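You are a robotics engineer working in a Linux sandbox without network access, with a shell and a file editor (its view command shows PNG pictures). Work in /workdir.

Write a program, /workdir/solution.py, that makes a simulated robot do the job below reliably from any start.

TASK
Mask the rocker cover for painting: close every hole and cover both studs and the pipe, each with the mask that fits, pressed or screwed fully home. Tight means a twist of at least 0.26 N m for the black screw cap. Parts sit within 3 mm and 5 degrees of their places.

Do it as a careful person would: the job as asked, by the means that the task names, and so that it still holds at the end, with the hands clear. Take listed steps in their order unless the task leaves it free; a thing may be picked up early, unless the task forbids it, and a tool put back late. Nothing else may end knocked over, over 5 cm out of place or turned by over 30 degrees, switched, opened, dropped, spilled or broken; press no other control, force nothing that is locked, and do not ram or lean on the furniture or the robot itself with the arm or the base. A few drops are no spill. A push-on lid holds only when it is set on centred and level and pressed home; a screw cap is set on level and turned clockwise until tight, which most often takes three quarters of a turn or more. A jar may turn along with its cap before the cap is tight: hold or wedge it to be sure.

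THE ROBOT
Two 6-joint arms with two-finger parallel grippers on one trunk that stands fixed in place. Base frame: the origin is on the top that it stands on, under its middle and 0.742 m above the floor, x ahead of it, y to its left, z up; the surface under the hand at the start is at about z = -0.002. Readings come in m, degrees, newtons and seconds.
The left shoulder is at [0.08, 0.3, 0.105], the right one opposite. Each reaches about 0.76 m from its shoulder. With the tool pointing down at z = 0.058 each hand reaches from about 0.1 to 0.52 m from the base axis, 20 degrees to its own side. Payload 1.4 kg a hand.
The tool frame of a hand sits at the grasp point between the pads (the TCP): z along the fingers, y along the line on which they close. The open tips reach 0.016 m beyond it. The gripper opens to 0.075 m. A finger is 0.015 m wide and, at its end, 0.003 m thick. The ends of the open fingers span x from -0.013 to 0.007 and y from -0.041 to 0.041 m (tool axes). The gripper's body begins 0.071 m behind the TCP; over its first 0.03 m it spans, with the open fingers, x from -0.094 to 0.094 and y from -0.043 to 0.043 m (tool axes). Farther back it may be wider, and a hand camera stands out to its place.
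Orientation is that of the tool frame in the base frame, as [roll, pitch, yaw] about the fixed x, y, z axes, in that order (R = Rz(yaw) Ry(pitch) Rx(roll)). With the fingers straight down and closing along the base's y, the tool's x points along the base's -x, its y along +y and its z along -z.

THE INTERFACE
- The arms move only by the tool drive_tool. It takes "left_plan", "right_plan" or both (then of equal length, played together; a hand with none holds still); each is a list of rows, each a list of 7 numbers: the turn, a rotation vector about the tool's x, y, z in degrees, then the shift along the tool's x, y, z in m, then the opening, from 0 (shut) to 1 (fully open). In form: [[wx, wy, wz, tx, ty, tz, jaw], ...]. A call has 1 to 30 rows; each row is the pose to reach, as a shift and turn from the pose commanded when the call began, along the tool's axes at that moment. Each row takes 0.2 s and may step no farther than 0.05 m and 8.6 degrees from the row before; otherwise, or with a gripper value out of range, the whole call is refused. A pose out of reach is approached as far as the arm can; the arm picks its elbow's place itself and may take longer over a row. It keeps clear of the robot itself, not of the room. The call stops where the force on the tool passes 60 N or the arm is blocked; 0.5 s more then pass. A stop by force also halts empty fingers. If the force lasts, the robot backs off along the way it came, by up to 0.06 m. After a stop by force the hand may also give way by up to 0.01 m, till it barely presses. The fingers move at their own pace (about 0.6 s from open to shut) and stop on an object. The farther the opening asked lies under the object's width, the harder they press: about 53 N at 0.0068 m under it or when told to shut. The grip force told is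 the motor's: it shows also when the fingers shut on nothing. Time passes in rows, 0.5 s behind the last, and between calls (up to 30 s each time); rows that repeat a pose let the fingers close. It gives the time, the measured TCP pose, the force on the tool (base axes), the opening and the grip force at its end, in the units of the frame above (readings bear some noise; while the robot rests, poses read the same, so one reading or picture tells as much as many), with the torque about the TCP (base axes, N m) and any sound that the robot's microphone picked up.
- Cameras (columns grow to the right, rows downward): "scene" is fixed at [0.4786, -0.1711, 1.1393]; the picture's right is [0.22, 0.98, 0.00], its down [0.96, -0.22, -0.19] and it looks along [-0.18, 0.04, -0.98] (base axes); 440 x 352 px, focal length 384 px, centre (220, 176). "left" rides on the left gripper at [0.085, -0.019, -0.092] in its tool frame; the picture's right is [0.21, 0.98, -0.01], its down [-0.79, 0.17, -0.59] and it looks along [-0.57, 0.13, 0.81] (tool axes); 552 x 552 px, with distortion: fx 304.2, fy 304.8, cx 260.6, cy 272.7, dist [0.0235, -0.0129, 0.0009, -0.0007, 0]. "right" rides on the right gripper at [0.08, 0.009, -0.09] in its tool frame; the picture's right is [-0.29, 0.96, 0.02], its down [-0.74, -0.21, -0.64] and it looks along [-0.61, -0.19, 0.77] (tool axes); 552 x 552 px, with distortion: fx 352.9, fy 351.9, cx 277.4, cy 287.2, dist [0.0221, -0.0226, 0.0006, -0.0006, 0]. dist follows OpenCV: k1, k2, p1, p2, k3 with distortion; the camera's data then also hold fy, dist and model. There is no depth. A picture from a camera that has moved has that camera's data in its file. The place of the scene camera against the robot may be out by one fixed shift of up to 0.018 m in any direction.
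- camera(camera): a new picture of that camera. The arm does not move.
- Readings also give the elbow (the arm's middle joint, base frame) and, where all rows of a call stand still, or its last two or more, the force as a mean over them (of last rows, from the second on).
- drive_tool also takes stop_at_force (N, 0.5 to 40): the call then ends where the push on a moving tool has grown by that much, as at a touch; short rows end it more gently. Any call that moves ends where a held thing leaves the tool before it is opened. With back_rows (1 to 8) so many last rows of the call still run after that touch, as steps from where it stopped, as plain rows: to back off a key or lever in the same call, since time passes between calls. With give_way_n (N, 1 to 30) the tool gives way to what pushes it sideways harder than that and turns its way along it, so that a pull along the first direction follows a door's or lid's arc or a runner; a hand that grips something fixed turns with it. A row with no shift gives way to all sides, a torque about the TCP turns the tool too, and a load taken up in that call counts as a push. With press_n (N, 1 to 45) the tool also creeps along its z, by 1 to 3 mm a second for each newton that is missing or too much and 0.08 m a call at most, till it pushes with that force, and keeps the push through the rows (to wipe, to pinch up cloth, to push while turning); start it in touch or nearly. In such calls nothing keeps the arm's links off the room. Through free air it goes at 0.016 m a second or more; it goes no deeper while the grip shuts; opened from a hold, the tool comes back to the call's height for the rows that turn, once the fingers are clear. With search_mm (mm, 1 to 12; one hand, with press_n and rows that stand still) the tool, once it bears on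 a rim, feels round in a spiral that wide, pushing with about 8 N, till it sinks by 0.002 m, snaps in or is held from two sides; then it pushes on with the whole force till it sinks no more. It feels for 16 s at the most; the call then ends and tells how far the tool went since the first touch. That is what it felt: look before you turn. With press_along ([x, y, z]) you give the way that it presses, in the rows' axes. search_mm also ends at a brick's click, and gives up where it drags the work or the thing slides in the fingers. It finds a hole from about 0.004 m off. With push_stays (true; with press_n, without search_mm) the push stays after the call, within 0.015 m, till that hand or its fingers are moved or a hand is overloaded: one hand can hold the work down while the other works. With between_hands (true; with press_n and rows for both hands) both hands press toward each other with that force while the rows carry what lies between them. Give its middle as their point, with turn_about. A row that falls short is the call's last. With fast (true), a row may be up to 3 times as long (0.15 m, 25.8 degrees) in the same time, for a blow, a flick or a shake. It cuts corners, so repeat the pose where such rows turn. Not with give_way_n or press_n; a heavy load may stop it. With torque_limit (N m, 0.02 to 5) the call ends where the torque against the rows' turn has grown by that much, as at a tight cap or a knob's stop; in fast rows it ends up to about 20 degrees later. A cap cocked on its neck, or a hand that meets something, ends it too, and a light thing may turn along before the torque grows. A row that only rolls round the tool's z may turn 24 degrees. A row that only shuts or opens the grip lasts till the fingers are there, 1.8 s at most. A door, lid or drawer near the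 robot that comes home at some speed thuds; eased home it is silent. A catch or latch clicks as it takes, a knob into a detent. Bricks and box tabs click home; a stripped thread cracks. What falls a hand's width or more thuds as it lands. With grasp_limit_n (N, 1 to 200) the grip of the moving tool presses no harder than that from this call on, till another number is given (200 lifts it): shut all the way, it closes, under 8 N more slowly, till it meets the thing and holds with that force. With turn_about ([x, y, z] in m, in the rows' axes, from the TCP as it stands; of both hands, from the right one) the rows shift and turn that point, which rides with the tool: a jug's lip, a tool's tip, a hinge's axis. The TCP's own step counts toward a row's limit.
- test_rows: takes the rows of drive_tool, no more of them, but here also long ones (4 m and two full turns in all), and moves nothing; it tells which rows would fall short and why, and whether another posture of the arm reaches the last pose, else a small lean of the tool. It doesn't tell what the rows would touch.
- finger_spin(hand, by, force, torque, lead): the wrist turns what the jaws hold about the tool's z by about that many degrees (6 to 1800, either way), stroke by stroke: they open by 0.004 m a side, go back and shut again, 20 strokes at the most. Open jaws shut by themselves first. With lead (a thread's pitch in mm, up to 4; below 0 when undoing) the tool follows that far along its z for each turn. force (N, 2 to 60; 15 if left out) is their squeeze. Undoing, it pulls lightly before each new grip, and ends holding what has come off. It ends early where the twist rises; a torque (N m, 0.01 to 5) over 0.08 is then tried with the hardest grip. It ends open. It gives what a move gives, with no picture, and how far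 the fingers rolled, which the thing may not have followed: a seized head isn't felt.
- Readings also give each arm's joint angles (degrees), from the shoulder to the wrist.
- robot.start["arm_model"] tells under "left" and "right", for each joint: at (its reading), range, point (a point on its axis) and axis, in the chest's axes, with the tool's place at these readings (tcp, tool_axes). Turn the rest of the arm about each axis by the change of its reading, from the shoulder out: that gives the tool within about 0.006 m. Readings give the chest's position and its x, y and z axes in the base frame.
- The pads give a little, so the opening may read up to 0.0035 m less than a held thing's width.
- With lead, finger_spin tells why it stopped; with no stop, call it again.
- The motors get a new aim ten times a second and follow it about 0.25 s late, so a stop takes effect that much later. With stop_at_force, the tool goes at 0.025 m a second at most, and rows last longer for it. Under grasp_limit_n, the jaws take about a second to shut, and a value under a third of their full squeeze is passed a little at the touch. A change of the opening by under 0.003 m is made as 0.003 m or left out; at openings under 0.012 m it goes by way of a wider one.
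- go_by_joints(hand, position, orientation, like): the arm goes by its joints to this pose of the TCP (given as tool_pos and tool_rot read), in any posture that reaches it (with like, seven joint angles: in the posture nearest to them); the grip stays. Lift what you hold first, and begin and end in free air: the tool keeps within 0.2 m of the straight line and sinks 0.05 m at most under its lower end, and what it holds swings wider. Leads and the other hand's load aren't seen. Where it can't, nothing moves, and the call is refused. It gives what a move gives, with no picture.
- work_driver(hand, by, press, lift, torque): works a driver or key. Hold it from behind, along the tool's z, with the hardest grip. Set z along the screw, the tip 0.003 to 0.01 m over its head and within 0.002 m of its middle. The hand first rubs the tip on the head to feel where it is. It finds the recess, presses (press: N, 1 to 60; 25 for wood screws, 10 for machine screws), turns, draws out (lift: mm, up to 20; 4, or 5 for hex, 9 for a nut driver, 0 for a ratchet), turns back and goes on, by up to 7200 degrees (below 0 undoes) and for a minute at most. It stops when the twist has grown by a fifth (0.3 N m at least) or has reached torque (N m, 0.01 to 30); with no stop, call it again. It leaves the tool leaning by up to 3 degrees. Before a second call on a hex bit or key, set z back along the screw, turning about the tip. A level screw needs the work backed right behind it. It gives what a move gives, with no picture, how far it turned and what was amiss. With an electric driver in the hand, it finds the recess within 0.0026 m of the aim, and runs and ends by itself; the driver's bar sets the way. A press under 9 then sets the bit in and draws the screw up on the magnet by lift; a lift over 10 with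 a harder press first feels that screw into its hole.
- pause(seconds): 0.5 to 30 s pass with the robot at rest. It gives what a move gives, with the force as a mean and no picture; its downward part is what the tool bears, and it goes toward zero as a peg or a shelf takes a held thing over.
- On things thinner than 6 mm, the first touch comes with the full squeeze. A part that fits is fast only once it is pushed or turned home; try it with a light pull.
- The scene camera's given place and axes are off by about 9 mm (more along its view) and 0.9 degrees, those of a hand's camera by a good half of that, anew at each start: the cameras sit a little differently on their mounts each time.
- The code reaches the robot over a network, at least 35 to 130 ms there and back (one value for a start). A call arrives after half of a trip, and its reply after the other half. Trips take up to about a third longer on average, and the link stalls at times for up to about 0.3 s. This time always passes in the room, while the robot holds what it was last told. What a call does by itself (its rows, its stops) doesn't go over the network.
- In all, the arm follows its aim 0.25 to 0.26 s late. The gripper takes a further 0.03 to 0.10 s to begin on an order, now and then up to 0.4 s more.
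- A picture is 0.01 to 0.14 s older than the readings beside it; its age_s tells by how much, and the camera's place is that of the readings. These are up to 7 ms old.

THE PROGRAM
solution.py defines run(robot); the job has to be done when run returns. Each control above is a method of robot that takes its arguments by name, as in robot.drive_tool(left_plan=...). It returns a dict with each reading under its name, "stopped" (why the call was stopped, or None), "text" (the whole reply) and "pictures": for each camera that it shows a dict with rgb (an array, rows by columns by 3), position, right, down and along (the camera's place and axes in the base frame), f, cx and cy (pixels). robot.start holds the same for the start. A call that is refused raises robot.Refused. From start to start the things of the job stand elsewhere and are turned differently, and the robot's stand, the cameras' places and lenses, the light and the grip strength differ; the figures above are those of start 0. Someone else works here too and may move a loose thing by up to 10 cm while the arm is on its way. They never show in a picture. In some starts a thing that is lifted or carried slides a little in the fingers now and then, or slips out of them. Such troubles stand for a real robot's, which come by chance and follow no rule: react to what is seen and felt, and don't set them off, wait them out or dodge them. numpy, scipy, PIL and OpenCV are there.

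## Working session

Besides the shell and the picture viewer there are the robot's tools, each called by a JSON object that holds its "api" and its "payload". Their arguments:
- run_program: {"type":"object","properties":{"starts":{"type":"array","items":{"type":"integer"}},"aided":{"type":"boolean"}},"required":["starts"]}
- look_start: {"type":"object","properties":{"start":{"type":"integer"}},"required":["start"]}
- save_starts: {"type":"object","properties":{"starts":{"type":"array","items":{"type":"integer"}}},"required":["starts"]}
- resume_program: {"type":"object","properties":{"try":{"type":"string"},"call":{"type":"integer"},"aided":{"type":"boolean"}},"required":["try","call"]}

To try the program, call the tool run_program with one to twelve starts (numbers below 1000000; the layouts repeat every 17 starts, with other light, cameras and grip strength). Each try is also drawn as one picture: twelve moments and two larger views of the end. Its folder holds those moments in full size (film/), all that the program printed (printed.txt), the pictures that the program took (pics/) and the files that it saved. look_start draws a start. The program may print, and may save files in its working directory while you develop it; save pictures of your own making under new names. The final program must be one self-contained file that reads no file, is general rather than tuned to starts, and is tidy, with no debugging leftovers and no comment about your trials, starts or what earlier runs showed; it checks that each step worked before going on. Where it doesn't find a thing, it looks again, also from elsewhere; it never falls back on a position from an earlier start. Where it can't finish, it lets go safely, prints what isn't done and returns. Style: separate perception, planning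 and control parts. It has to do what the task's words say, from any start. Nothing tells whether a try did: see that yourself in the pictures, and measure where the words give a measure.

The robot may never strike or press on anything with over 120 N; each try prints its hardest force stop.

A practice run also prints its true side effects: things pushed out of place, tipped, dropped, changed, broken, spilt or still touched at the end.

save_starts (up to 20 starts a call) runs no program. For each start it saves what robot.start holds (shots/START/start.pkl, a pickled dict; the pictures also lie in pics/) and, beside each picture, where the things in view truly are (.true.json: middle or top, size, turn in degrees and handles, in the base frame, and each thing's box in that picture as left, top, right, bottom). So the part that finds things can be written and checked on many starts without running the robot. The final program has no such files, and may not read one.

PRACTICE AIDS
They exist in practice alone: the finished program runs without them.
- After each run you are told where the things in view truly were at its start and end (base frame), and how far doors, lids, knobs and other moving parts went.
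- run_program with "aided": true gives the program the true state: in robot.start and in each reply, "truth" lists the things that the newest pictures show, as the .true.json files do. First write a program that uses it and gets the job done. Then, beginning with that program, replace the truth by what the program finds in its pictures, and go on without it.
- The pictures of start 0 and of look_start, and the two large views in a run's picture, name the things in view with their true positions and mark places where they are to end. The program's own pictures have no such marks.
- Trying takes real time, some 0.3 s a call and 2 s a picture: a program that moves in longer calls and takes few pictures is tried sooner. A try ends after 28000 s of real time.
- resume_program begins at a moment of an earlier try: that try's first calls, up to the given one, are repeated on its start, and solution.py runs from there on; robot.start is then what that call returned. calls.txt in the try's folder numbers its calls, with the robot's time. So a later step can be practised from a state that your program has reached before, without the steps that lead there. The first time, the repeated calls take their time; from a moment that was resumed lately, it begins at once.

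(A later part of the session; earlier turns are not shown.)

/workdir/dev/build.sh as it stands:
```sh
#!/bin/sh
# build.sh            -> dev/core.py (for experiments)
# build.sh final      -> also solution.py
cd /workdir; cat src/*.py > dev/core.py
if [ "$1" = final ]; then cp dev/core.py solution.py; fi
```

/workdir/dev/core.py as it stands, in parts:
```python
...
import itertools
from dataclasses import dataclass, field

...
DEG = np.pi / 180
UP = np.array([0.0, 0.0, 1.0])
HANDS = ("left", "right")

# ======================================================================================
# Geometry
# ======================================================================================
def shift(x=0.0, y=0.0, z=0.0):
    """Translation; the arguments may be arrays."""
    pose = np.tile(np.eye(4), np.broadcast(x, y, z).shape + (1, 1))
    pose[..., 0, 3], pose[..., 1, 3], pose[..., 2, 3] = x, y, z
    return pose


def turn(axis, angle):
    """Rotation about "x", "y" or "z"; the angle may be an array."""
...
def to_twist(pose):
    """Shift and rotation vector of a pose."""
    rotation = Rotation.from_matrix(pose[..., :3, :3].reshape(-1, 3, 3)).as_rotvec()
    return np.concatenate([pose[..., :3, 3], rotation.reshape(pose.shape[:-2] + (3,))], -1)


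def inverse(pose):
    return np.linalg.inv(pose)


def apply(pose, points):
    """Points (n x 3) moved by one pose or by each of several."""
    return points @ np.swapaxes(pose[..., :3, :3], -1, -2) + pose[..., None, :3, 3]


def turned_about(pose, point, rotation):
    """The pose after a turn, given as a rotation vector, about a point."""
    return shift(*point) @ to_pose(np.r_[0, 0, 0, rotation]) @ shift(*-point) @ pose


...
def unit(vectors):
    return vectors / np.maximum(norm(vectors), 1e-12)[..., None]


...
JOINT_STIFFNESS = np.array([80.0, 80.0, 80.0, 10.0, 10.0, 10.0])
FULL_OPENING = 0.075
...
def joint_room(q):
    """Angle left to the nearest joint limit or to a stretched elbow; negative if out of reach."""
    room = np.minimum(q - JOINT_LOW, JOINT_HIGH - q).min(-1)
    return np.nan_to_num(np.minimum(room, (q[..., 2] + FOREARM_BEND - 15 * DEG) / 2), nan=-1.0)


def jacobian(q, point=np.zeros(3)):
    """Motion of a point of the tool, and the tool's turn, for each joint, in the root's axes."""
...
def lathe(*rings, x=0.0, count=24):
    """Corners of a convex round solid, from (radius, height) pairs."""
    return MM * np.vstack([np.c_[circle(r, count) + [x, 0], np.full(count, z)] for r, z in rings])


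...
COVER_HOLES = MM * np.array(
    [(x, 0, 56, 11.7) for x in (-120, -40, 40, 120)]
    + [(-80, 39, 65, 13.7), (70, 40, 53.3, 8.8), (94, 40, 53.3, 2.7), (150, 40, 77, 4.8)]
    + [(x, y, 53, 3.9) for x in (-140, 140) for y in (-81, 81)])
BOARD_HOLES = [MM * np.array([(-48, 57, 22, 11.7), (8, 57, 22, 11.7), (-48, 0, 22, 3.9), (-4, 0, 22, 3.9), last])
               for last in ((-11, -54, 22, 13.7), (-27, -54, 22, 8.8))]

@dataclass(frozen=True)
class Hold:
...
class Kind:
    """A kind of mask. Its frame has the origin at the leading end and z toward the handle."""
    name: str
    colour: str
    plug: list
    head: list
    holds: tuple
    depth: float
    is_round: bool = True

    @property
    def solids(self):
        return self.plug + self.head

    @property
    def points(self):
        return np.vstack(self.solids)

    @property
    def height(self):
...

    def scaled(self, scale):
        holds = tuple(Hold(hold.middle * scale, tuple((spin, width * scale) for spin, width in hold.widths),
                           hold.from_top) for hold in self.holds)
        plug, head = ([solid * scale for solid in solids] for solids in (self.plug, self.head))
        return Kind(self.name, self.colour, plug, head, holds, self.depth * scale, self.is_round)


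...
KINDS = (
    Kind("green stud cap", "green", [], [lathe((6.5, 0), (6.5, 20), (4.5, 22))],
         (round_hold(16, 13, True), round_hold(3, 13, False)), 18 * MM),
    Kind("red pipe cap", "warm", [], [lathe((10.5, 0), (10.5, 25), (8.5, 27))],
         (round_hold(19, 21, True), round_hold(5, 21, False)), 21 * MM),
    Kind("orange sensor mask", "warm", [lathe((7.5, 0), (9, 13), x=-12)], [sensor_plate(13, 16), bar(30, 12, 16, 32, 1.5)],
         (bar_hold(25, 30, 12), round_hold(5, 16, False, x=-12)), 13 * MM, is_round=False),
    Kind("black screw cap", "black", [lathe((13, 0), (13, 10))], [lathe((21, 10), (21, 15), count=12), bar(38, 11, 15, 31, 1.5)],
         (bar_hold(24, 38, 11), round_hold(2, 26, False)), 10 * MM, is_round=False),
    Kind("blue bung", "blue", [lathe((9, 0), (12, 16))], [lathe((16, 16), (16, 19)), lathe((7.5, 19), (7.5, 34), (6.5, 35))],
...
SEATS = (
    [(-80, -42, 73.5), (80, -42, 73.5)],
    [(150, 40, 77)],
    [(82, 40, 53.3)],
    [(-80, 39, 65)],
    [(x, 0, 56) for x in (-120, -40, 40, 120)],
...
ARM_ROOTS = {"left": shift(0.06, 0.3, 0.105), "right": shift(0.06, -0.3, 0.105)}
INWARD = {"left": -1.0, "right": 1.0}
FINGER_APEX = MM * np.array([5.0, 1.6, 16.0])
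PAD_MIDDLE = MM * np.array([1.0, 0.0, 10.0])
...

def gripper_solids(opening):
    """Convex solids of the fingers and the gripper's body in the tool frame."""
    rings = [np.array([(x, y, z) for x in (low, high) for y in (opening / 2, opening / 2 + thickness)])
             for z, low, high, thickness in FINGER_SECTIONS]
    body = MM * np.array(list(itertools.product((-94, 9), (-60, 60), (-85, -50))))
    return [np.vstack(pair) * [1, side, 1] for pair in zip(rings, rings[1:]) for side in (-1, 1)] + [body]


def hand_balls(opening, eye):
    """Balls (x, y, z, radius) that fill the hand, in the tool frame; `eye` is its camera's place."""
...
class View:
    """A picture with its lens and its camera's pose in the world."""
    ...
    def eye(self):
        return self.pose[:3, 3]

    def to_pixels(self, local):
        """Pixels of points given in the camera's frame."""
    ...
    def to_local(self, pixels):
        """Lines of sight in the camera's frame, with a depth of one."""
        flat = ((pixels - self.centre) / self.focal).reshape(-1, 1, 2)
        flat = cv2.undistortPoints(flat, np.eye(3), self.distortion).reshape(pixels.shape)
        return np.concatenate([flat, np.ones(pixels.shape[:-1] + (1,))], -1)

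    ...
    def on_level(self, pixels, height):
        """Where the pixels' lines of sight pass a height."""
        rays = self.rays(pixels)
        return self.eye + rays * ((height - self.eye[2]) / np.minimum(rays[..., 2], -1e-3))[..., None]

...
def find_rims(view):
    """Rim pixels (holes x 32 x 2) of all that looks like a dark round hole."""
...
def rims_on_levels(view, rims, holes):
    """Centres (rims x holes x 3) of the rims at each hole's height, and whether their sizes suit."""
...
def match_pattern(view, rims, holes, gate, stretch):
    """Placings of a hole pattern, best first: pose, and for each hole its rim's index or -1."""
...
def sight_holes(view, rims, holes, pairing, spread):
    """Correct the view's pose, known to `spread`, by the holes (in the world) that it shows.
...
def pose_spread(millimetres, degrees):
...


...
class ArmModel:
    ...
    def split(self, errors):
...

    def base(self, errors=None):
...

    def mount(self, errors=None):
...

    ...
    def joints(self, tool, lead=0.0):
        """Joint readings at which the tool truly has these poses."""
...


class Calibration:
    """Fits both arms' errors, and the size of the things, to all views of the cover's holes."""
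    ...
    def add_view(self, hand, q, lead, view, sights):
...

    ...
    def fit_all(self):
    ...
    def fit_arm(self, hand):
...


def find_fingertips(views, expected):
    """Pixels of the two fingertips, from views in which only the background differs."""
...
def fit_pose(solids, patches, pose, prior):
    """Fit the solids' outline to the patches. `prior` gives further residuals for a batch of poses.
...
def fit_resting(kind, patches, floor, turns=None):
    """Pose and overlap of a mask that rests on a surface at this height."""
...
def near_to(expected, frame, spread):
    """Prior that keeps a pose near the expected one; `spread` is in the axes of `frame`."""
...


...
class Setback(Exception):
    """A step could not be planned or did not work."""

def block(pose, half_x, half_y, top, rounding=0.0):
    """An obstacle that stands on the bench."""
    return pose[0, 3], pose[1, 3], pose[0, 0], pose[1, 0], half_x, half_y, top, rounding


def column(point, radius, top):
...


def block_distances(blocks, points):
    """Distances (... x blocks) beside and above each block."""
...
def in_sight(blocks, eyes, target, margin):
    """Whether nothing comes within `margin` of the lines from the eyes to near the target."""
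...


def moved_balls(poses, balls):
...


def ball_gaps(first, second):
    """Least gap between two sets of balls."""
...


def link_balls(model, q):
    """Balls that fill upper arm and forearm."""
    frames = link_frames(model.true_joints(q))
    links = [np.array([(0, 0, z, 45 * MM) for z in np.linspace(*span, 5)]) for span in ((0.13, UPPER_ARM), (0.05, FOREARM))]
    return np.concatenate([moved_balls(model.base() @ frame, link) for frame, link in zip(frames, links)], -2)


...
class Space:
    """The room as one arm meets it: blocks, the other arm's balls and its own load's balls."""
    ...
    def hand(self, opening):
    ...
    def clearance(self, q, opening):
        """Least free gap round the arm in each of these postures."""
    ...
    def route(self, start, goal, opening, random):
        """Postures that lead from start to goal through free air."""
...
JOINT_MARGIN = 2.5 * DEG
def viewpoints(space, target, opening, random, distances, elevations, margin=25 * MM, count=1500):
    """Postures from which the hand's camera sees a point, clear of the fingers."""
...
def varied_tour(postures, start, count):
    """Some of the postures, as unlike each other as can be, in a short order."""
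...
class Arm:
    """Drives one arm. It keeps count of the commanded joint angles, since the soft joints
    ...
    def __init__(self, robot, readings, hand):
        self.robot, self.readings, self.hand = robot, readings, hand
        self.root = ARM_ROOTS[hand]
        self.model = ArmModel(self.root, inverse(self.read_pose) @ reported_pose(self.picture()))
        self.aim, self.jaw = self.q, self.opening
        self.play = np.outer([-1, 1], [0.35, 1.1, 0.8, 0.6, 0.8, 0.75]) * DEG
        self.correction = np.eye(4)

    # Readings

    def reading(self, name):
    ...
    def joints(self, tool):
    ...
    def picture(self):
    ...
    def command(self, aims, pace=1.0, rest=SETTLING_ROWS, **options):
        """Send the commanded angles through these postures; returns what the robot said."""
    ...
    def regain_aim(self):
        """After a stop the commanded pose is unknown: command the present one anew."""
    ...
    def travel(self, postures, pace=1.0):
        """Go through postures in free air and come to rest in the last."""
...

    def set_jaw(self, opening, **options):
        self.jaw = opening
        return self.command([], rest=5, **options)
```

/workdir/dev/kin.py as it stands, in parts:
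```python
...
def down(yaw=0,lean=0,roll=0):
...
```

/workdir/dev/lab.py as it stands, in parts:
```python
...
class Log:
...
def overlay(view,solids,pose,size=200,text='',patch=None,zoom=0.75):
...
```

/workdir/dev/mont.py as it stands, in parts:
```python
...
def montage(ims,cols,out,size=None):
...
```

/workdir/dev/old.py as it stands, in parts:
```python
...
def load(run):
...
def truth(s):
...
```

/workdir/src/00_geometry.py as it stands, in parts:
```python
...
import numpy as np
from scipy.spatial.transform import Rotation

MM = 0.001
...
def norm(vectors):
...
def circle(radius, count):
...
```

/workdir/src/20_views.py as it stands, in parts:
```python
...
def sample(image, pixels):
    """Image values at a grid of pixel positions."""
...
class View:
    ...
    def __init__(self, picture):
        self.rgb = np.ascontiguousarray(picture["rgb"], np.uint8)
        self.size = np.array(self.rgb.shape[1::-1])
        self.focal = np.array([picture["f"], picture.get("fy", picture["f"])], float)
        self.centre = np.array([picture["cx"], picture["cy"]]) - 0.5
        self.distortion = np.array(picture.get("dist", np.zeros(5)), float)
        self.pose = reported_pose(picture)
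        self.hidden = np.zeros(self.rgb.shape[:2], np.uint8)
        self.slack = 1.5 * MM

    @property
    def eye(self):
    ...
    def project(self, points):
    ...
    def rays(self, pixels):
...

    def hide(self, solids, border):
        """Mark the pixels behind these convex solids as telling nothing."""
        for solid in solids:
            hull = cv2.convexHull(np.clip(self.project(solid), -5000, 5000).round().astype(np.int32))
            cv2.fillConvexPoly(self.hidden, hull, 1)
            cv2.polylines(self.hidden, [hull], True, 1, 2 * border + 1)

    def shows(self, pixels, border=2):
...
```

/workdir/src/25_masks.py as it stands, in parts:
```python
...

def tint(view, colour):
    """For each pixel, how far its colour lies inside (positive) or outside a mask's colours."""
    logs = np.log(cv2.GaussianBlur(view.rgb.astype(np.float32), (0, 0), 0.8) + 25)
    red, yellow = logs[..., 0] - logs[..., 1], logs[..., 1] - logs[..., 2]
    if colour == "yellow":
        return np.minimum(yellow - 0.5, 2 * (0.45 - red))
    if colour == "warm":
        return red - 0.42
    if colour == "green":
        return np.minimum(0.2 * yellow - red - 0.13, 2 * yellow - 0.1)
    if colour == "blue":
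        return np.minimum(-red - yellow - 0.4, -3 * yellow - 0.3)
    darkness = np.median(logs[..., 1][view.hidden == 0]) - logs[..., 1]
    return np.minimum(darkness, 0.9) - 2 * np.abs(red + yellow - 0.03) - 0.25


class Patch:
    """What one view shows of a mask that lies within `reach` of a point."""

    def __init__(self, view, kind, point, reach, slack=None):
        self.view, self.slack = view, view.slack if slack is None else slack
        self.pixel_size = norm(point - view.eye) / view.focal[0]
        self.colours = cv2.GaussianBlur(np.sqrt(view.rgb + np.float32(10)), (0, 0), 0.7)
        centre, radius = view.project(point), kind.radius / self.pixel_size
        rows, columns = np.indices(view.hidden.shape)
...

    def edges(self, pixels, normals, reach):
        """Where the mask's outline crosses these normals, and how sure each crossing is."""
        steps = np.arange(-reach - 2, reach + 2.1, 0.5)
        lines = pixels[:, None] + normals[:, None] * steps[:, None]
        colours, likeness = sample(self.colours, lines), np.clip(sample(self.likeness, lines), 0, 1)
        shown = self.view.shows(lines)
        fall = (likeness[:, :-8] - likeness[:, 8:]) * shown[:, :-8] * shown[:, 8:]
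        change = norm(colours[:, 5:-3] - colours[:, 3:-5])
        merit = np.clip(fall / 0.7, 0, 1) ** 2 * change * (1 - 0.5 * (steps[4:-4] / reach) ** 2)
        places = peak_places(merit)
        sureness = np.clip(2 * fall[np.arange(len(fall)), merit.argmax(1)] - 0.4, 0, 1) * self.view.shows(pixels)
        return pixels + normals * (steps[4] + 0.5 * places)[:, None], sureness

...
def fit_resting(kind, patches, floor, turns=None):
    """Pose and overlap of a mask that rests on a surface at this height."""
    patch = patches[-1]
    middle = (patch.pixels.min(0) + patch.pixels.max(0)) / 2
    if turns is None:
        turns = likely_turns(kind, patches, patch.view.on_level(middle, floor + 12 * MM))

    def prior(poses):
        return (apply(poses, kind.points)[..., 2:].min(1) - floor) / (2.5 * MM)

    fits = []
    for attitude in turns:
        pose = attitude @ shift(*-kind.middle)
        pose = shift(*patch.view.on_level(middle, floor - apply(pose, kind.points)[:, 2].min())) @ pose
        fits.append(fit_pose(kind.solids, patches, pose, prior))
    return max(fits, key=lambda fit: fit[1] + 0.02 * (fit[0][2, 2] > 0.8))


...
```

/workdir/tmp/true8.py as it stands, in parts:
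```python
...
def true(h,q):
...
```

View /workdir/tmp/a.png

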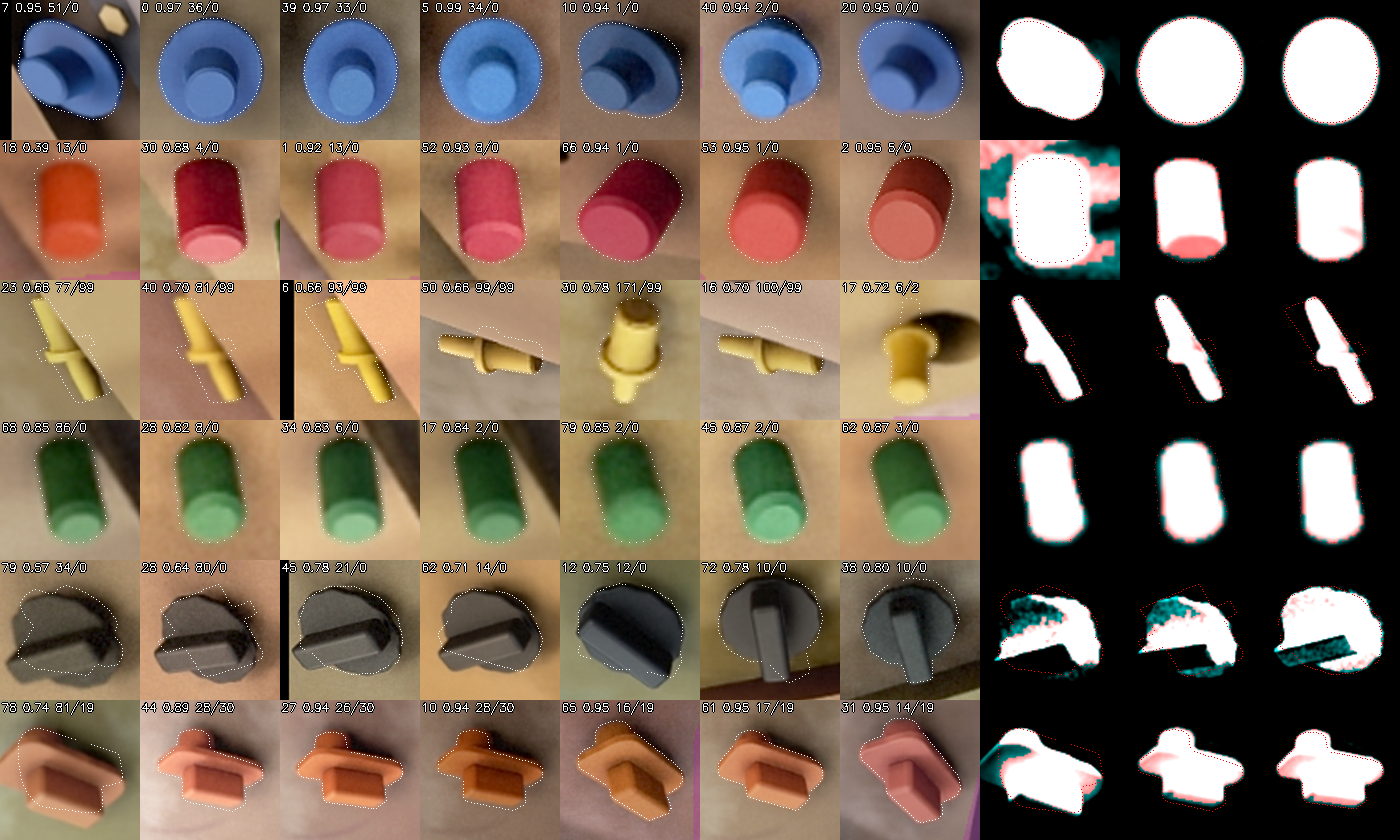

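```bash
cd /workdir; python3 - <<'E'
s=open('src/25_masks.py').read()
a=s.index('class Patch:'); b=s.index('    def edges(')
s=s[:a]+'''def colour_likeness(view, inside, around):
    """For each pixel, how much more its colour is like those inside a region than those around it."""
    shape = (64, 64, 24)
    cells = (colour_values(view) - [-0.7, -0.7, 3.2]) / [0.03, 0.03, 0.1]
    cells = np.ravel_multi_index(tuple(np.moveaxis(cells.astype(int), -1, 0)), shape, mode="clip")
    densities = []
    for region in (inside, around):
        counts = np.bincount(cells[region], minlength=np.prod(shape)).reshape(shape) / (region.sum() + 1)
        densities.append(gaussian_filter(counts, 0.7) + 0.2 * gaussian_filter(counts, 2.5))
    return (densities[0] / (densities[0] + 1.5 * densities[1] + 1e-7)).astype(np.float32).ravel()[cells]


def main_blob(marked, weights):
    """The connected part of the marked pixels that weighs most."""
    marked = cv2.morphologyEx(marked.astype(np.uint8), cv2.MORPH_OPEN, np.ones((3, 3)))
    labels = cv2.connectedComponents(marked)[1]
    return labels == 1 + np.bincount(labels.ravel(), weights.ravel(), 2)[1:].argmax()


class Patch:
    """What one view shows of a mask that lies within `reach` of a point."""

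    def __init__(self, view, kind, point, reach):
        self.view, self.slack = view, view.slack
        self.pixel_size = norm(point - view.eye) / view.focal[0]
        self.colours = cv2.GaussianBlur(np.sqrt(view.rgb + np.float32(10)), (0, 0), 0.7)
        shown, away = view.hidden == 0, view.distances_from(point)
        near, weights = shown & (away < 1.2 * kind.radius + reach), np.exp(-(away / (kind.radius + reach)) ** 2)
        strength = tint(colour_values(view), kind.colour, shown)
        self.blob = main_blob(near & (strength > 0), weights)
        self.likeness = self.blob.astype(np.float32)
        if self.blob.any():
            self.blob = main_blob(self.blob & (strength > 0.25 * np.percentile(strength[self.blob], 97)), weights)
        for _ in range(3):
            if self.blob.any():
                hull = cv2.fillConvexPoly(np.ones_like(view.hidden), cv2.convexHull(self.pixels), 0)
                gap = cv2.distanceTransform(hull, cv2.DIST_L2, 3)
                unlike = strength < 0.6 * np.median(strength[self.blob])
                self.likeness = colour_likeness(view, shown & (gap == 0), shown & unlike & (gap > 1) & (gap < 20))
                self.blob = main_blob(near & (self.likeness > 0.5), self.blob)
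        self.is_seen = self.blob.sum() > 0.15 * (kind.radius / self.pixel_size) ** 2

    @property
    def pixels(self):
        return cv2.findNonZero(self.blob.astype(np.uint8))[:, 0]

'''+s[b:]
a=s.index('def tint('); b=s.index('    if colour == "yellow"')
s=s[:a]+'''def colour_values(view):
    """Redness, yellowness and brightness of each pixel; shade hardly changes the first two."""
    logs = np.log(cv2.GaussianBlur(view.rgb.astype(np.float32), (0, 0), 0.8) + 25)
    return np.dstack([logs[..., 0] - logs[..., 1], logs[..., 1] - logs[..., 2], logs[..., 1]])


def tint(values, colour, shown):
    """For each pixel, how far its colour lies inside (positive) or outside a mask's colours."""
    red, yellow, light = np.moveaxis(values, -1, 0)
'''+s[b:]
s=s.replace("np.median(logs[..., 1][view.hidden == 0]) - logs[..., 1]","np.median(light[shown]) - light")
s=s.replace("middle = (patch.pixels.min(0) + patch.pixels.max(0)) / 2","middle = patch.pixels.mean(0)")
open('src/25_masks.py','w').write(s)
s=open('src/20_views.py').read()
s=s.replace('''    def hide(self''','''    def distances_from(self, point):
        """For each pixel, how far its line of sight passes from a point."""
        grid = np.stack(np.meshgrid(*(np.linspace(1.5, size - 2.5, size // 4) for size in self.size)), -1)
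        coarse = norm(self.eye + self.rays(grid) * norm(point - self.eye) - point)
        return cv2.resize(coarse.astype(np.float32), tuple(self.size.tolist()))

    def hide(self''')
open('src/20_views.py','w').write(s)
s=open('src/00_geometry.py').read()
s=s.replace("from scipy.spatial","from scipy.ndimage import gaussian_filter\nfrom scipy.spatial")
open('src/00_geometry.py','w').write(s)
E
sh dev/build.sh; python3 tmp/s13.py
```

```text
blue bung 46 [0.87 0.93 0.96] [  2.9   25.93 171.73]
red pipe cap 30 [0.91 0.93 0.95] [ 1.87  5.1  20.74]
yellow bung 46 [0.72 0.76 0.82] [26.55 73.25 96.16]
green stud cap 38 [0.89 0.92 0.94] [2.68 5.13 8.29]
black screw cap 20 [0.82 0.9  0.95] [ 5.73 22.94 25.8 ]
orange sensor mask 9 [0.86 0.87 0.9 ] [  3.29  58.86 121.24]
36.21682047843933
```

View /workdir/tmp/a.png

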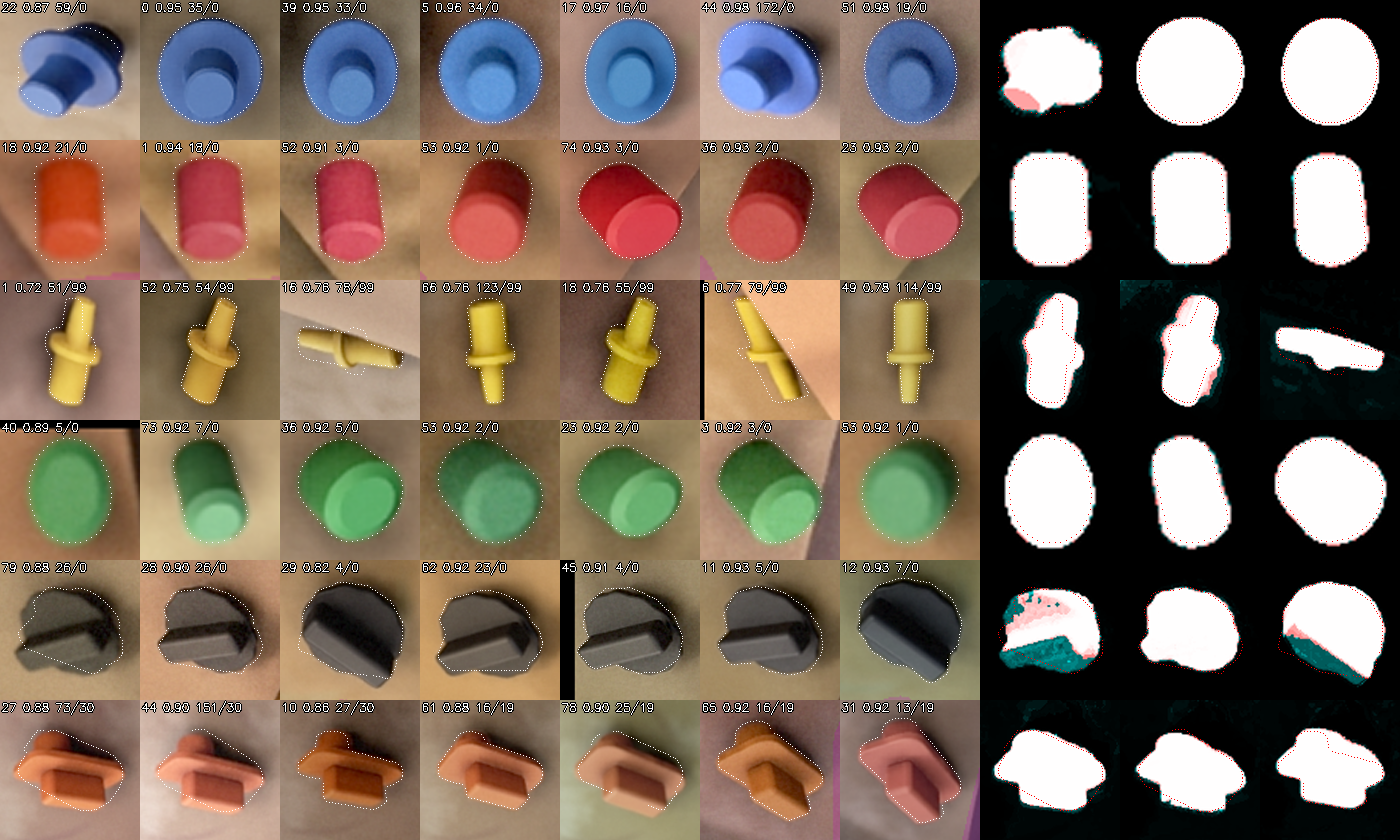

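```bash
cd /workdir; cat > tmp/s14.py <<'E'
import sys; sys.path.insert(0,'dev')
from old import *
L=[]
for s in range(80):
    st=pickle.load(open(f'shots/{s}/start.pkl','rb'))
    for c in ('left','right'):
        for t in json.load(open(f'shots/{s}/pics/000_{c}.true.json'))['things']:
            if 'box' not in t or 'black' not in t['name']: continue
            l,tp,r,b=t['box']; h=max(r-l,b-tp)*0.75; cx=(l+r)/2; cy=(tp+b)/2
            if h<14 or min(l,tp)<4 or max(r,b)>548: continue
            w=View(st['pictures'][c]); V=colour_values(w); ref=np.median(V[:200,:,2]); M=np.array([[58/h,0,58-cx*58/h],[0,58/h,58-cy*58/h]]); f=lambda a:cv2.warpAffine(a,M,(116,116),flags=cv2.INTER_CUBIC,borderMode=cv2.BORDER_REPLICATE); v=f(V)
            P=np.full((116,116,3),255,'u1'); P[:,16::20]=220; P[26::30]=220; P[:,16]=P[26]=150; P[np.clip(26+(ref-v[...,2])*60,0,115).astype(int),np.clip(16+(v[...,0]+v[...,1])*100,0,115).astype(int)]=0
            L.append((np.percentile(v[...,0]+v[...,1],75)-np.percentile(v[...,0]+v[...,1],20),np.vstack([f(w.rgb[...,::-1]),cv2.applyColorMap(np.clip((v[...,0]+v[...,1])*360+40,0,255).astype('u1'),cv2.COLORMAP_TURBO),P])))
L.sort(key=lambda a:a[0]); print(len(L)); montage([a[1] for a in L[:36]],12,'tmp/a.png')
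E
python3 tmp/s14.py
```

```text
32
```

View /workdir/tmp/a.png

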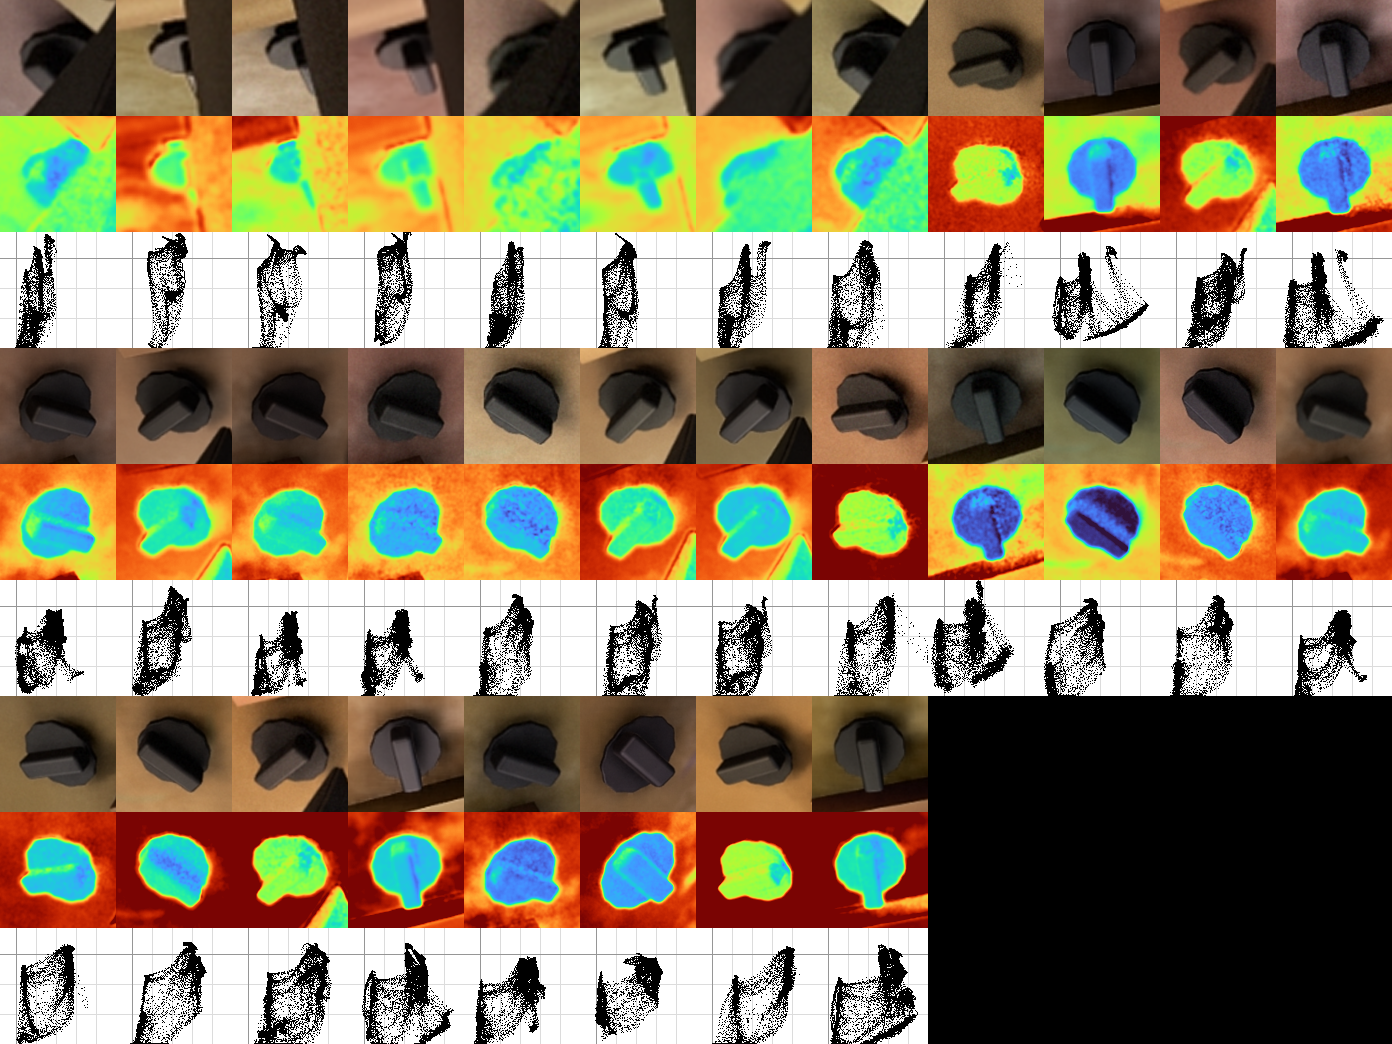

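```bash
cd /workdir; python3 - <<'E'
s=open('src/25_masks.py').read()
a=s.index('def colour_values('); b=s.index('    def edges(')
s=s[:a]+'''def colour_values(view):
    """Redness, yellowness and brightness of each pixel; shade hardly changes the first two."""
    logs = np.log(cv2.GaussianBlur(view.rgb.astype(np.float32), (0, 0), 0.8) + 25)
    return np.dstack([logs[..., 0] - logs[..., 1], logs[..., 1] - logs[..., 2], logs[..., 1]])


def tint(values, colour, grey):
    """How far colours lie inside (positive) or outside those of a mask; `grey` is the cover's."""
    red, yellow, light = np.moveaxis(values, -1, 0)
    if colour == "yellow":
        return np.minimum(yellow - 0.5, 2 * (0.45 - red))
    if colour == "warm":
        return red - 0.42
    if colour == "green":
        return np.minimum(0.2 * yellow - red - 0.13, 2 * yellow - 0.1)
    if colour == "blue":
        return np.minimum(-red - yellow - 0.4, -3 * yellow - 0.3)
    warmth = red + yellow - float(grey[0] + grey[1])
    return np.minimum(0.25 - 2 * np.abs(warmth + 0.03), float(grey[2]) - light - 0.3)


def main_blob(marked, weights):
    """The connected part of the marked pixels that weighs most."""
    marked = cv2.morphologyEx(marked.astype(np.uint8), cv2.MORPH_OPEN, np.ones((3, 3)))
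    labels = cv2.connectedComponents(marked)[1]
    return labels == 1 + np.bincount(labels.ravel(), weights.ravel(), 2)[1:].argmax()


class Patch:
    """What one view shows of a mask that lies within `reach` of a point."""

    def __init__(self, view, kind, point, reach):
        self.view, self.slack = view, view.slack
        self.pixel_size = norm(point - view.eye) / view.focal[0]
        self.colours = cv2.GaussianBlur(np.sqrt(view.rgb + np.float32(10)), (0, 0), 0.7)
        shown, away = view.hidden == 0, view.distances_from(point)
        near, weights = shown & (away < 1.2 * kind.radius + reach), np.exp(-(away / (kind.radius + reach)) ** 2)
        strength, level, contrast = tint(colour_values(view), kind.colour, view.grey), 0.0, 0.3
        self.blob = main_blob(near & (strength > level), weights)
        for _ in range(3):
            gap = cv2.distanceTransform((~self.blob).astype(np.uint8), cv2.DIST_L2, 3)
            around = shown & (gap > 3) & (gap < 12) & (strength < level)
            if around.any():
                outer = np.percentile(strength[around], 70)
                contrast = np.percentile(strength[self.blob], 80) - outer
                level = outer + 0.4 * contrast
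                self.blob = main_blob(near & (strength > level), weights)
        self.likeness = np.clip(0.5 + (strength - level) / (0.5 * contrast), 0, 1).astype(np.float32)
        self.pixels = np.argwhere(self.blob)[:, ::-1].astype(float)
        self.is_seen = len(self.pixels) > 0.15 * (kind.radius / self.pixel_size) ** 2

'''+s[b:]
open('src/25_masks.py','w').write(s)
s=open('src/20_views.py').read()
s=s.replace("""        self.slack = 1.5 * MM
""","""        self.slack = 1.5 * MM
        self.grey = np.array([0.05, 0.05, 9.0])
""")
open('src/20_views.py','w').write(s)
s=open('src/00_geometry.py').read()
s=s.replace("from scipy.ndimage import gaussian_filter\n","")
open('src/00_geometry.py','w').write(s)
E
sh dev/build.sh; python3 tmp/s13.py
cat > tmp/s15.py <<'E'
import sys; sys.path.insert(0,'dev')
from old import *
ims=[]; S=[]
a,b=np.meshgrid(1.0-np.arange(1000)*.002,.85-np.arange(550)*.002); P=np.stack([b,a,0*a],-1)
for s in range(80):
    w=View(pickle.load(open(f'shots/{s}/start.pkl','rb'))['pictures']['scene']); uv=w.project(P); im=sample(w.rgb,uv)[...,::-1].copy(); v=sample(colour_values(w),uv); S.append(np.where(w.shows(uv),(v[...,0]+v[...,1])/np.median((v[...,0]+v[...,1])[130:400,200:800]),np.nan).astype('f2')); im[~w.shows(uv)]=0; im[25::50]=im[:,::50]=(0,255,0)
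    if s in (8,9,26,25,10,3): ims.append(im)
montage(ims,2,'tmp/b.png',500); m=np.clip(np.nan_to_num(np.nanmean(np.array(S),0,dtype='f'))*220,0,255).astype('u1'); m=np.dstack([m]*3); m[25::50,::3]=(0,255,0); m[::3,::50]=(0,255,0); cv2.circle(m,(500,425),3,(0,0,255),-1)
cv2.imwrite('tmp/a.png',np.vstack([m,cv2.imread('tmp/b.png')]))
E
python3 tmp/s15.py 2>/dev/null
```

```text
blue bung 46 [0.93 0.95 0.97] [ 2.85  6.25 35.  ]
red pipe cap 30 [0.84 0.94 0.96] [ 2.07  9.39 90.5 ]
yellow bung 46 [0.64 0.71 0.9 ] [  2.52  31.87 104.  ]
green stud cap 38 [0.83 0.86 0.94] [ 2.88  5.21 91.65]
black screw cap 20 [0.13 0.2  0.94] [  5.25  79.46 116.93]
orange sensor mask 9 [0.87 0.92 0.94] [2.54 4.09 4.91]
26.19269037246704
```

View /workdir/tmp/a.png

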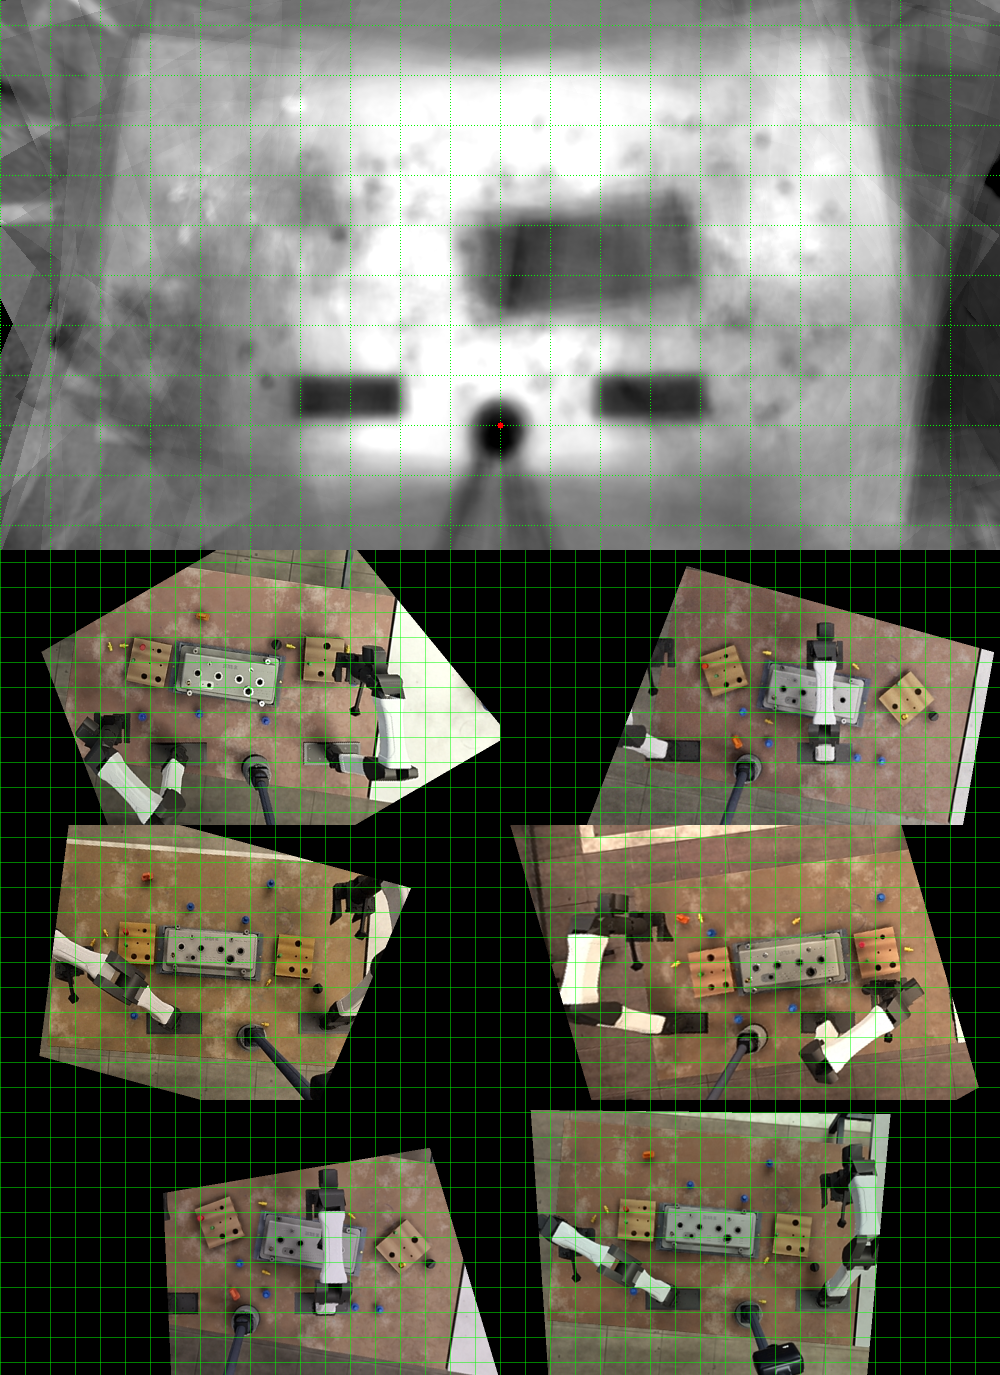

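```bash
cd /workdir; python3 - <<'E'
s=open('src/30_planning.py').read()
a=s.index('def block('); b=s.index('def link_balls(')
geo=s[a:b]; s=s[:a]+s[b:]
open('src/30_planning.py','w').write(s)
g=open('src/00_geometry.py').read()
i=g.index("# ======================================================================================\n# The arms' nominal")
open('src/00_geometry.py','w').write(g[:i]+geo+g[i:])
E
cat > src/27_bench.py <<'E'
# ======================================================================================
# Perception: what is where on the bench
# ======================================================================================

@dataclass(eq=False)
class Seat:
    kind: Kind
    mouth: np.ndarray
    is_taken: bool = False
    is_done: bool = False
    failures: int = 0

    @property
    def home(self):
        return self.mouth @ shift(z=-self.kind.depth)

    @property
    def point(self):
        return self.mouth[:3, 3]

    @property
    def head(self):
        """Middle of what shows of the mask when it is home."""
        return apply(self.home, np.vstack(self.kind.head)).mean(0)


@dataclass(eq=False)
class Mask:
    """A loose mask, or something of its colour."""
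    kind: Kind
    point: np.ndarray
    floor: float
    doubt: float
    oddness: float
    pose: np.ndarray = None
    patches: list = field(default_factory=list)
    failures: int = 0

    def set_pose(self, pose):
        self.pose, self.point, self.doubt = pose, (pose @ shift(*self.kind.middle))[:3, 3], 1 * MM

    @property
    def block(self):
        if self.pose is None:
            return column(self.point, 0.8 * self.kind.radius + self.doubt / 2, self.floor + self.kind.height)
        points = apply(self.pose, self.kind.points)
        return column(self.point, norm((points - self.point)[:, :2]).max(), points[:, 2].max())


class Bench:
    """The cover with its seats, the boards and the loose masks."""

    CELL = 2.5 * MM
    GRID = np.stack(np.meshgrid(np.arange(-0.1, 0.78, CELL), np.arange(-0.85, 0.85, CELL), 12 * MM), -1)[:, :, 0]

    def __init__(self, cover, scale, bases):
        self.cover, self.scale = cover, scale
        self.kinds = [kind.scaled(scale) for kind in KINDS]
        self.seats = [Seat(kind, self.on_cover(*mouth)) for kind, mouths in zip(self.kinds, SEATS) for mouth in mouths]
        self.stand = stand_blocks(bases)
        self.boards, self.masks = [], []

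    def on_cover(self, x=0, y=0, z=0):
        return self.cover @ shift(*np.array([x, y, z]) * MM * self.scale)

    def sized_block(self, pose, *sizes):
        return block(pose, *np.array(sizes) * MM * self.scale)

    @property
    def surfaces(self):
        """Blocks on which a mask can rest."""
        return ([self.sized_block(self.cover, 221, 102, 7), self.sized_block(self.cover, 184, 78, 53, 15)]
                + [self.sized_block(pose, 76, 86, 22) for pose, _ in self.boards] + self.stand[:2])

    def blocks(self, without=()):
        """All obstacles but the arms and the given masks and seats."""
        blocks = self.surfaces + self.stand[2:] + [self.sized_block(self.cover, 197, 93, 16)]
        blocks += [self.sized_block(self.on_cover(x, y), 30, 18, 22) for x in (-176, 176) for y in (-83, 83)]
        for seat in self.seats:
            if seat not in without:
                radius = norm(seat.kind.points[:, :2]).max()
                top = seat.home[2, 3] + seat.kind.height + 2 * MM if seat.is_taken else seat.point[2]
                blocks.append(column(seat.point, radius + 1 * MM, top))
        return blocks + [mask.block for mask in self.masks if mask not in without]

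    def floor_under(self, point, margin=0.0):
        beside = block_distances(self.surfaces, point)[0]
        return np.max(np.array(self.surfaces)[:, 6], where=beside < margin, initial=0.0)

    def cover_grey(self, view):
        """Colour values of the cover's top in this view, or None if too little of it shows."""
        spots = MM * self.scale * np.array(list(itertools.product(range(-165, 166, 10), range(-55, 56, 10), [52])))
        pixels = view.project(apply(self.cover, spots))
        pixels = pixels[view.shows(pixels)]
        return np.median(sample(colour_values(view), pixels[None])[0], 0) if len(pixels) > 12 else None

    def note_boards(self, view, rims):
        holes = BOARD_HOLES * self.scale
        beside = block_distances(self.surfaces[1:2], view.on_level(rims.mean(1), 55 * MM))[0][:, 0]
        rims, used = rims[beside > 10 * MM], set()
        for pose, pairing in match_pattern(view, rims, holes, 4 * MM, 0.06):
            found = set(pairing[pairing >= 0])
            if len(found) >= 3 and holes[pairing >= 0, 3].sum() > 24 * MM and not found & used:
                used |= found
                doubt = norm(pose[:3, 3] - view.eye) / len(found)
                same = [board for board in self.boards if norm((board[0] - pose)[:3, 3]) < 0.13]
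                if all(doubt < other or norm((place - pose)[:3, 3]) > 25 * MM for place, other in same):
                    self.boards = [board for board in self.boards if norm((board[0] - pose)[:3, 3]) >= 0.13] + [(pose, doubt)]

    def blobs(self, view, colour):
        """Middle and area of each spot of a colour that stands out on the bench."""
        pixels = view.project(self.GRID)
        shown = view.shows(pixels) & (unit(view.eye - self.GRID)[..., 2] > 0.4)
        values = sample(colour_values(view), pixels)
        strength = tint(values, colour, view.grey)
        signal, least = (4.5 - values[..., 2], 0.2) if colour == "black" else (strength, 0.1)
        levels = np.clip(128 + 80 * np.where(shown, signal, np.median(signal[shown]) if shown.any() else 0), 0, 255).astype(np.uint8)
        marked = shown & (strength > -0.03) & (levels > cv2.medianBlur(levels, 41) + 80 * least)
        size = 9 if colour == "black" else 2
        marked = cv2.morphologyEx(marked.astype(np.uint8), cv2.MORPH_OPEN, cv2.getStructuringElement(cv2.MORPH_ELLIPSE, (size, size)))
        count, labels = cv2.connectedComponents(marked)
        for label in range(1, count):
            points = self.GRID[labels == label]
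            middle = points.mean(0)
            steepness = unit(view.eye - middle)[2]
            if norm(points - middle).max() * steepness < 50 * MM:
                is_cut = not shown[cv2.dilate((labels == label).astype(np.uint8), np.ones((3, 3))) > 0].all()
                yield middle, len(points) * self.CELL ** 2 * steepness, strength[labels == label].max(), is_cut

    def sightings(self, view):
        """The loose masks that a view shows."""
        known = [seat.head for seat in self.seats if seat.is_taken]
        for colour in dict.fromkeys(kind.colour for kind in self.kinds):
            known = [seat.head for seat in self.seats if seat.is_taken and seat.kind.colour == colour]
            if colour == "yellow":
                known += [self.on_cover(*brass)[:3, 3] for brass in BRASS]
            if colour == "black":
                known += list(apply(self.cover, COVER_HOLES[:6, :3] * self.scale))
            for middle, area, strength, is_cut in self.blobs(view, colour):
                ray = unit(middle - view.eye)
                if any(norm(np.cross(point - view.eye, ray)) < 12 * MM for point in known):
                    continue
                for floor in sorted({surface[6] for surface in self.surfaces} | {0.0}, reverse=True):
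                    point = view.eye + ray * (floor + 12 * MM - view.eye[2]) / ray[2]
                    if self.floor_under(point, 3 * MM) >= floor:
                        break
                distance = norm(point - view.eye)
                area *= (distance / norm(middle - view.eye)) ** 2
                kind = min((kind for kind in self.kinds if kind.colour == colour), key=lambda kind: abs(np.log(area / kind.area)))
                if 0.2 < area / kind.area < 3.5:
                    doubt = 3 * MM + 0.008 * distance / -ray[2] + 10 * MM * is_cut
                    yield Mask(kind, point, floor, doubt, abs(np.log(area / kind.area)) + max(1 - strength / 0.15, 0))

    def note_masks(self, view):
        """Bring the list of loose masks up to date."""
        unseen = list(self.masks)
        for new in list(self.sightings(view)):
            alike = [mask for mask in self.masks if mask.kind.colour == new.kind.colour]
            old = min(alike, key=lambda mask: norm(mask.point - new.point), default=None)
            if old is None or norm(old.point - new.point) > 18 * MM + old.doubt + new.doubt:
                self.masks.append(new)
                continue
            if old in unseen:
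                unseen.remove(old)
            if new.doubt < old.doubt:
                old.kind, old.point, old.floor, old.doubt, old.oddness = new.kind, new.point, new.floor, new.doubt, new.oddness
        for mask in unseen:
            way = view.eye - mask.point
            ring = view.project(mask.point + np.c_[circle(12 * MM + mask.doubt, 8), np.zeros(8)])
            if norm(way) < 0.4 and unit(way)[2] > 0.6 and view.shows(ring).all() and in_sight(self.surfaces + self.stand, view.eye[None], mask.point, 5 * MM):
                self.masks.remove(mask)


E
python3 - <<'E'
s=open('/workdir/src/10_models.py').read()
a=s.index('BOARD_HOLES'); b=s.index('@dataclass')
s=s[:a]+'''BOARD_HOLES = MM * np.array([(-48, 57, 22, 11.7), (8, 57, 22, 11.7), (-48, 0, 22, 3.9), (-4, 0, 22, 3.9),
                             (-11, -54, 22, 13.7), (-27, -54, 22, 8.8)])
BRASS = ((150, 40, 66), (-214, 0, 9), (214, 0, 9))


'''+s[b:]
s=s.replace('''    def scaled(''','''    @property
    def area(self):
        """Rough area of its outline from a slanting view."""
        slanted = apply(turn("x", 45 * DEG), self.points)[:, :2].astype(np.float32)
        return 0.9 * cv2.contourArea(cv2.convexHull(slanted))

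    def scaled(''')
s=s.replace('''def gripper_solids(''','''def stand_blocks(bases):
    """The arms' base plates and feet, and the trunk between them."""
    trunk = np.mean([base[:3, 3] for base in bases], 0) - [0.065, 0, 0]
    return ([block(base, 0.04, 0.105, 0.02) for base in bases] + [column(base[:3, 3], 0.05, 0.11) for base in bases]
            + [column(trunk, 0.052, 0.07), column(trunk, 0.03, 1.0)])


def gripper_solids(''')
open('/workdir/src/10_models.py','w').write(s)
E
cat > src/35_grasps.py <<'E'
FINGER_GAP = 7 * MM
APPROACH = 35 * MM
HOVER = 14 * MM
PRESS_FORCE = 42.0
PITCHES = np.arange(-40, 101, 10) * DEG
YAWS = np.arange(0, 360, 10) * DEG


@dataclass
class Grasps:
    """Ways to grip a mask, with the tool's poses in the mask's frame. An index gives some or one."""
    pose: np.ndarray
    width: np.ndarray
    spin: np.ndarray
    pitch: np.ndarray
    from_top: np.ndarray
    cost: np.ndarray

    def __getitem__(self, index):
        return Grasps(*(values[index] for values in vars(self).values()))

    def priced(self, cost):
        """Those that stay possible with this further cost, cheapest first."""
        total = self.cost + cost
        return replace(self, cost=total)[np.argsort(total)[:np.isfinite(total).sum()]]

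    @property
    def opening(self):
        return self.width + 2 * FINGER_GAP


def all_grasps(kind):
    rows = []
    for hold in kind.holds:
        for (spin, width), pitch in itertools.product(hold.widths, PITCHES):
            pose = shift(*hold.middle) @ turn("z", spin) @ turn("y", np.pi * hold.from_top - pitch) @ shift(*-PAD_MIDDLE)
            cost = 1.5 * pitch ** 2 if hold.from_top else 0.5 * (pitch - 80 * DEG) ** 2
            rows.append((pose, width, spin, pitch, hold.from_top, cost + 1.0 * (width > hold.widths[0][1])))
    return Grasps(*map(np.array, zip(*rows)))


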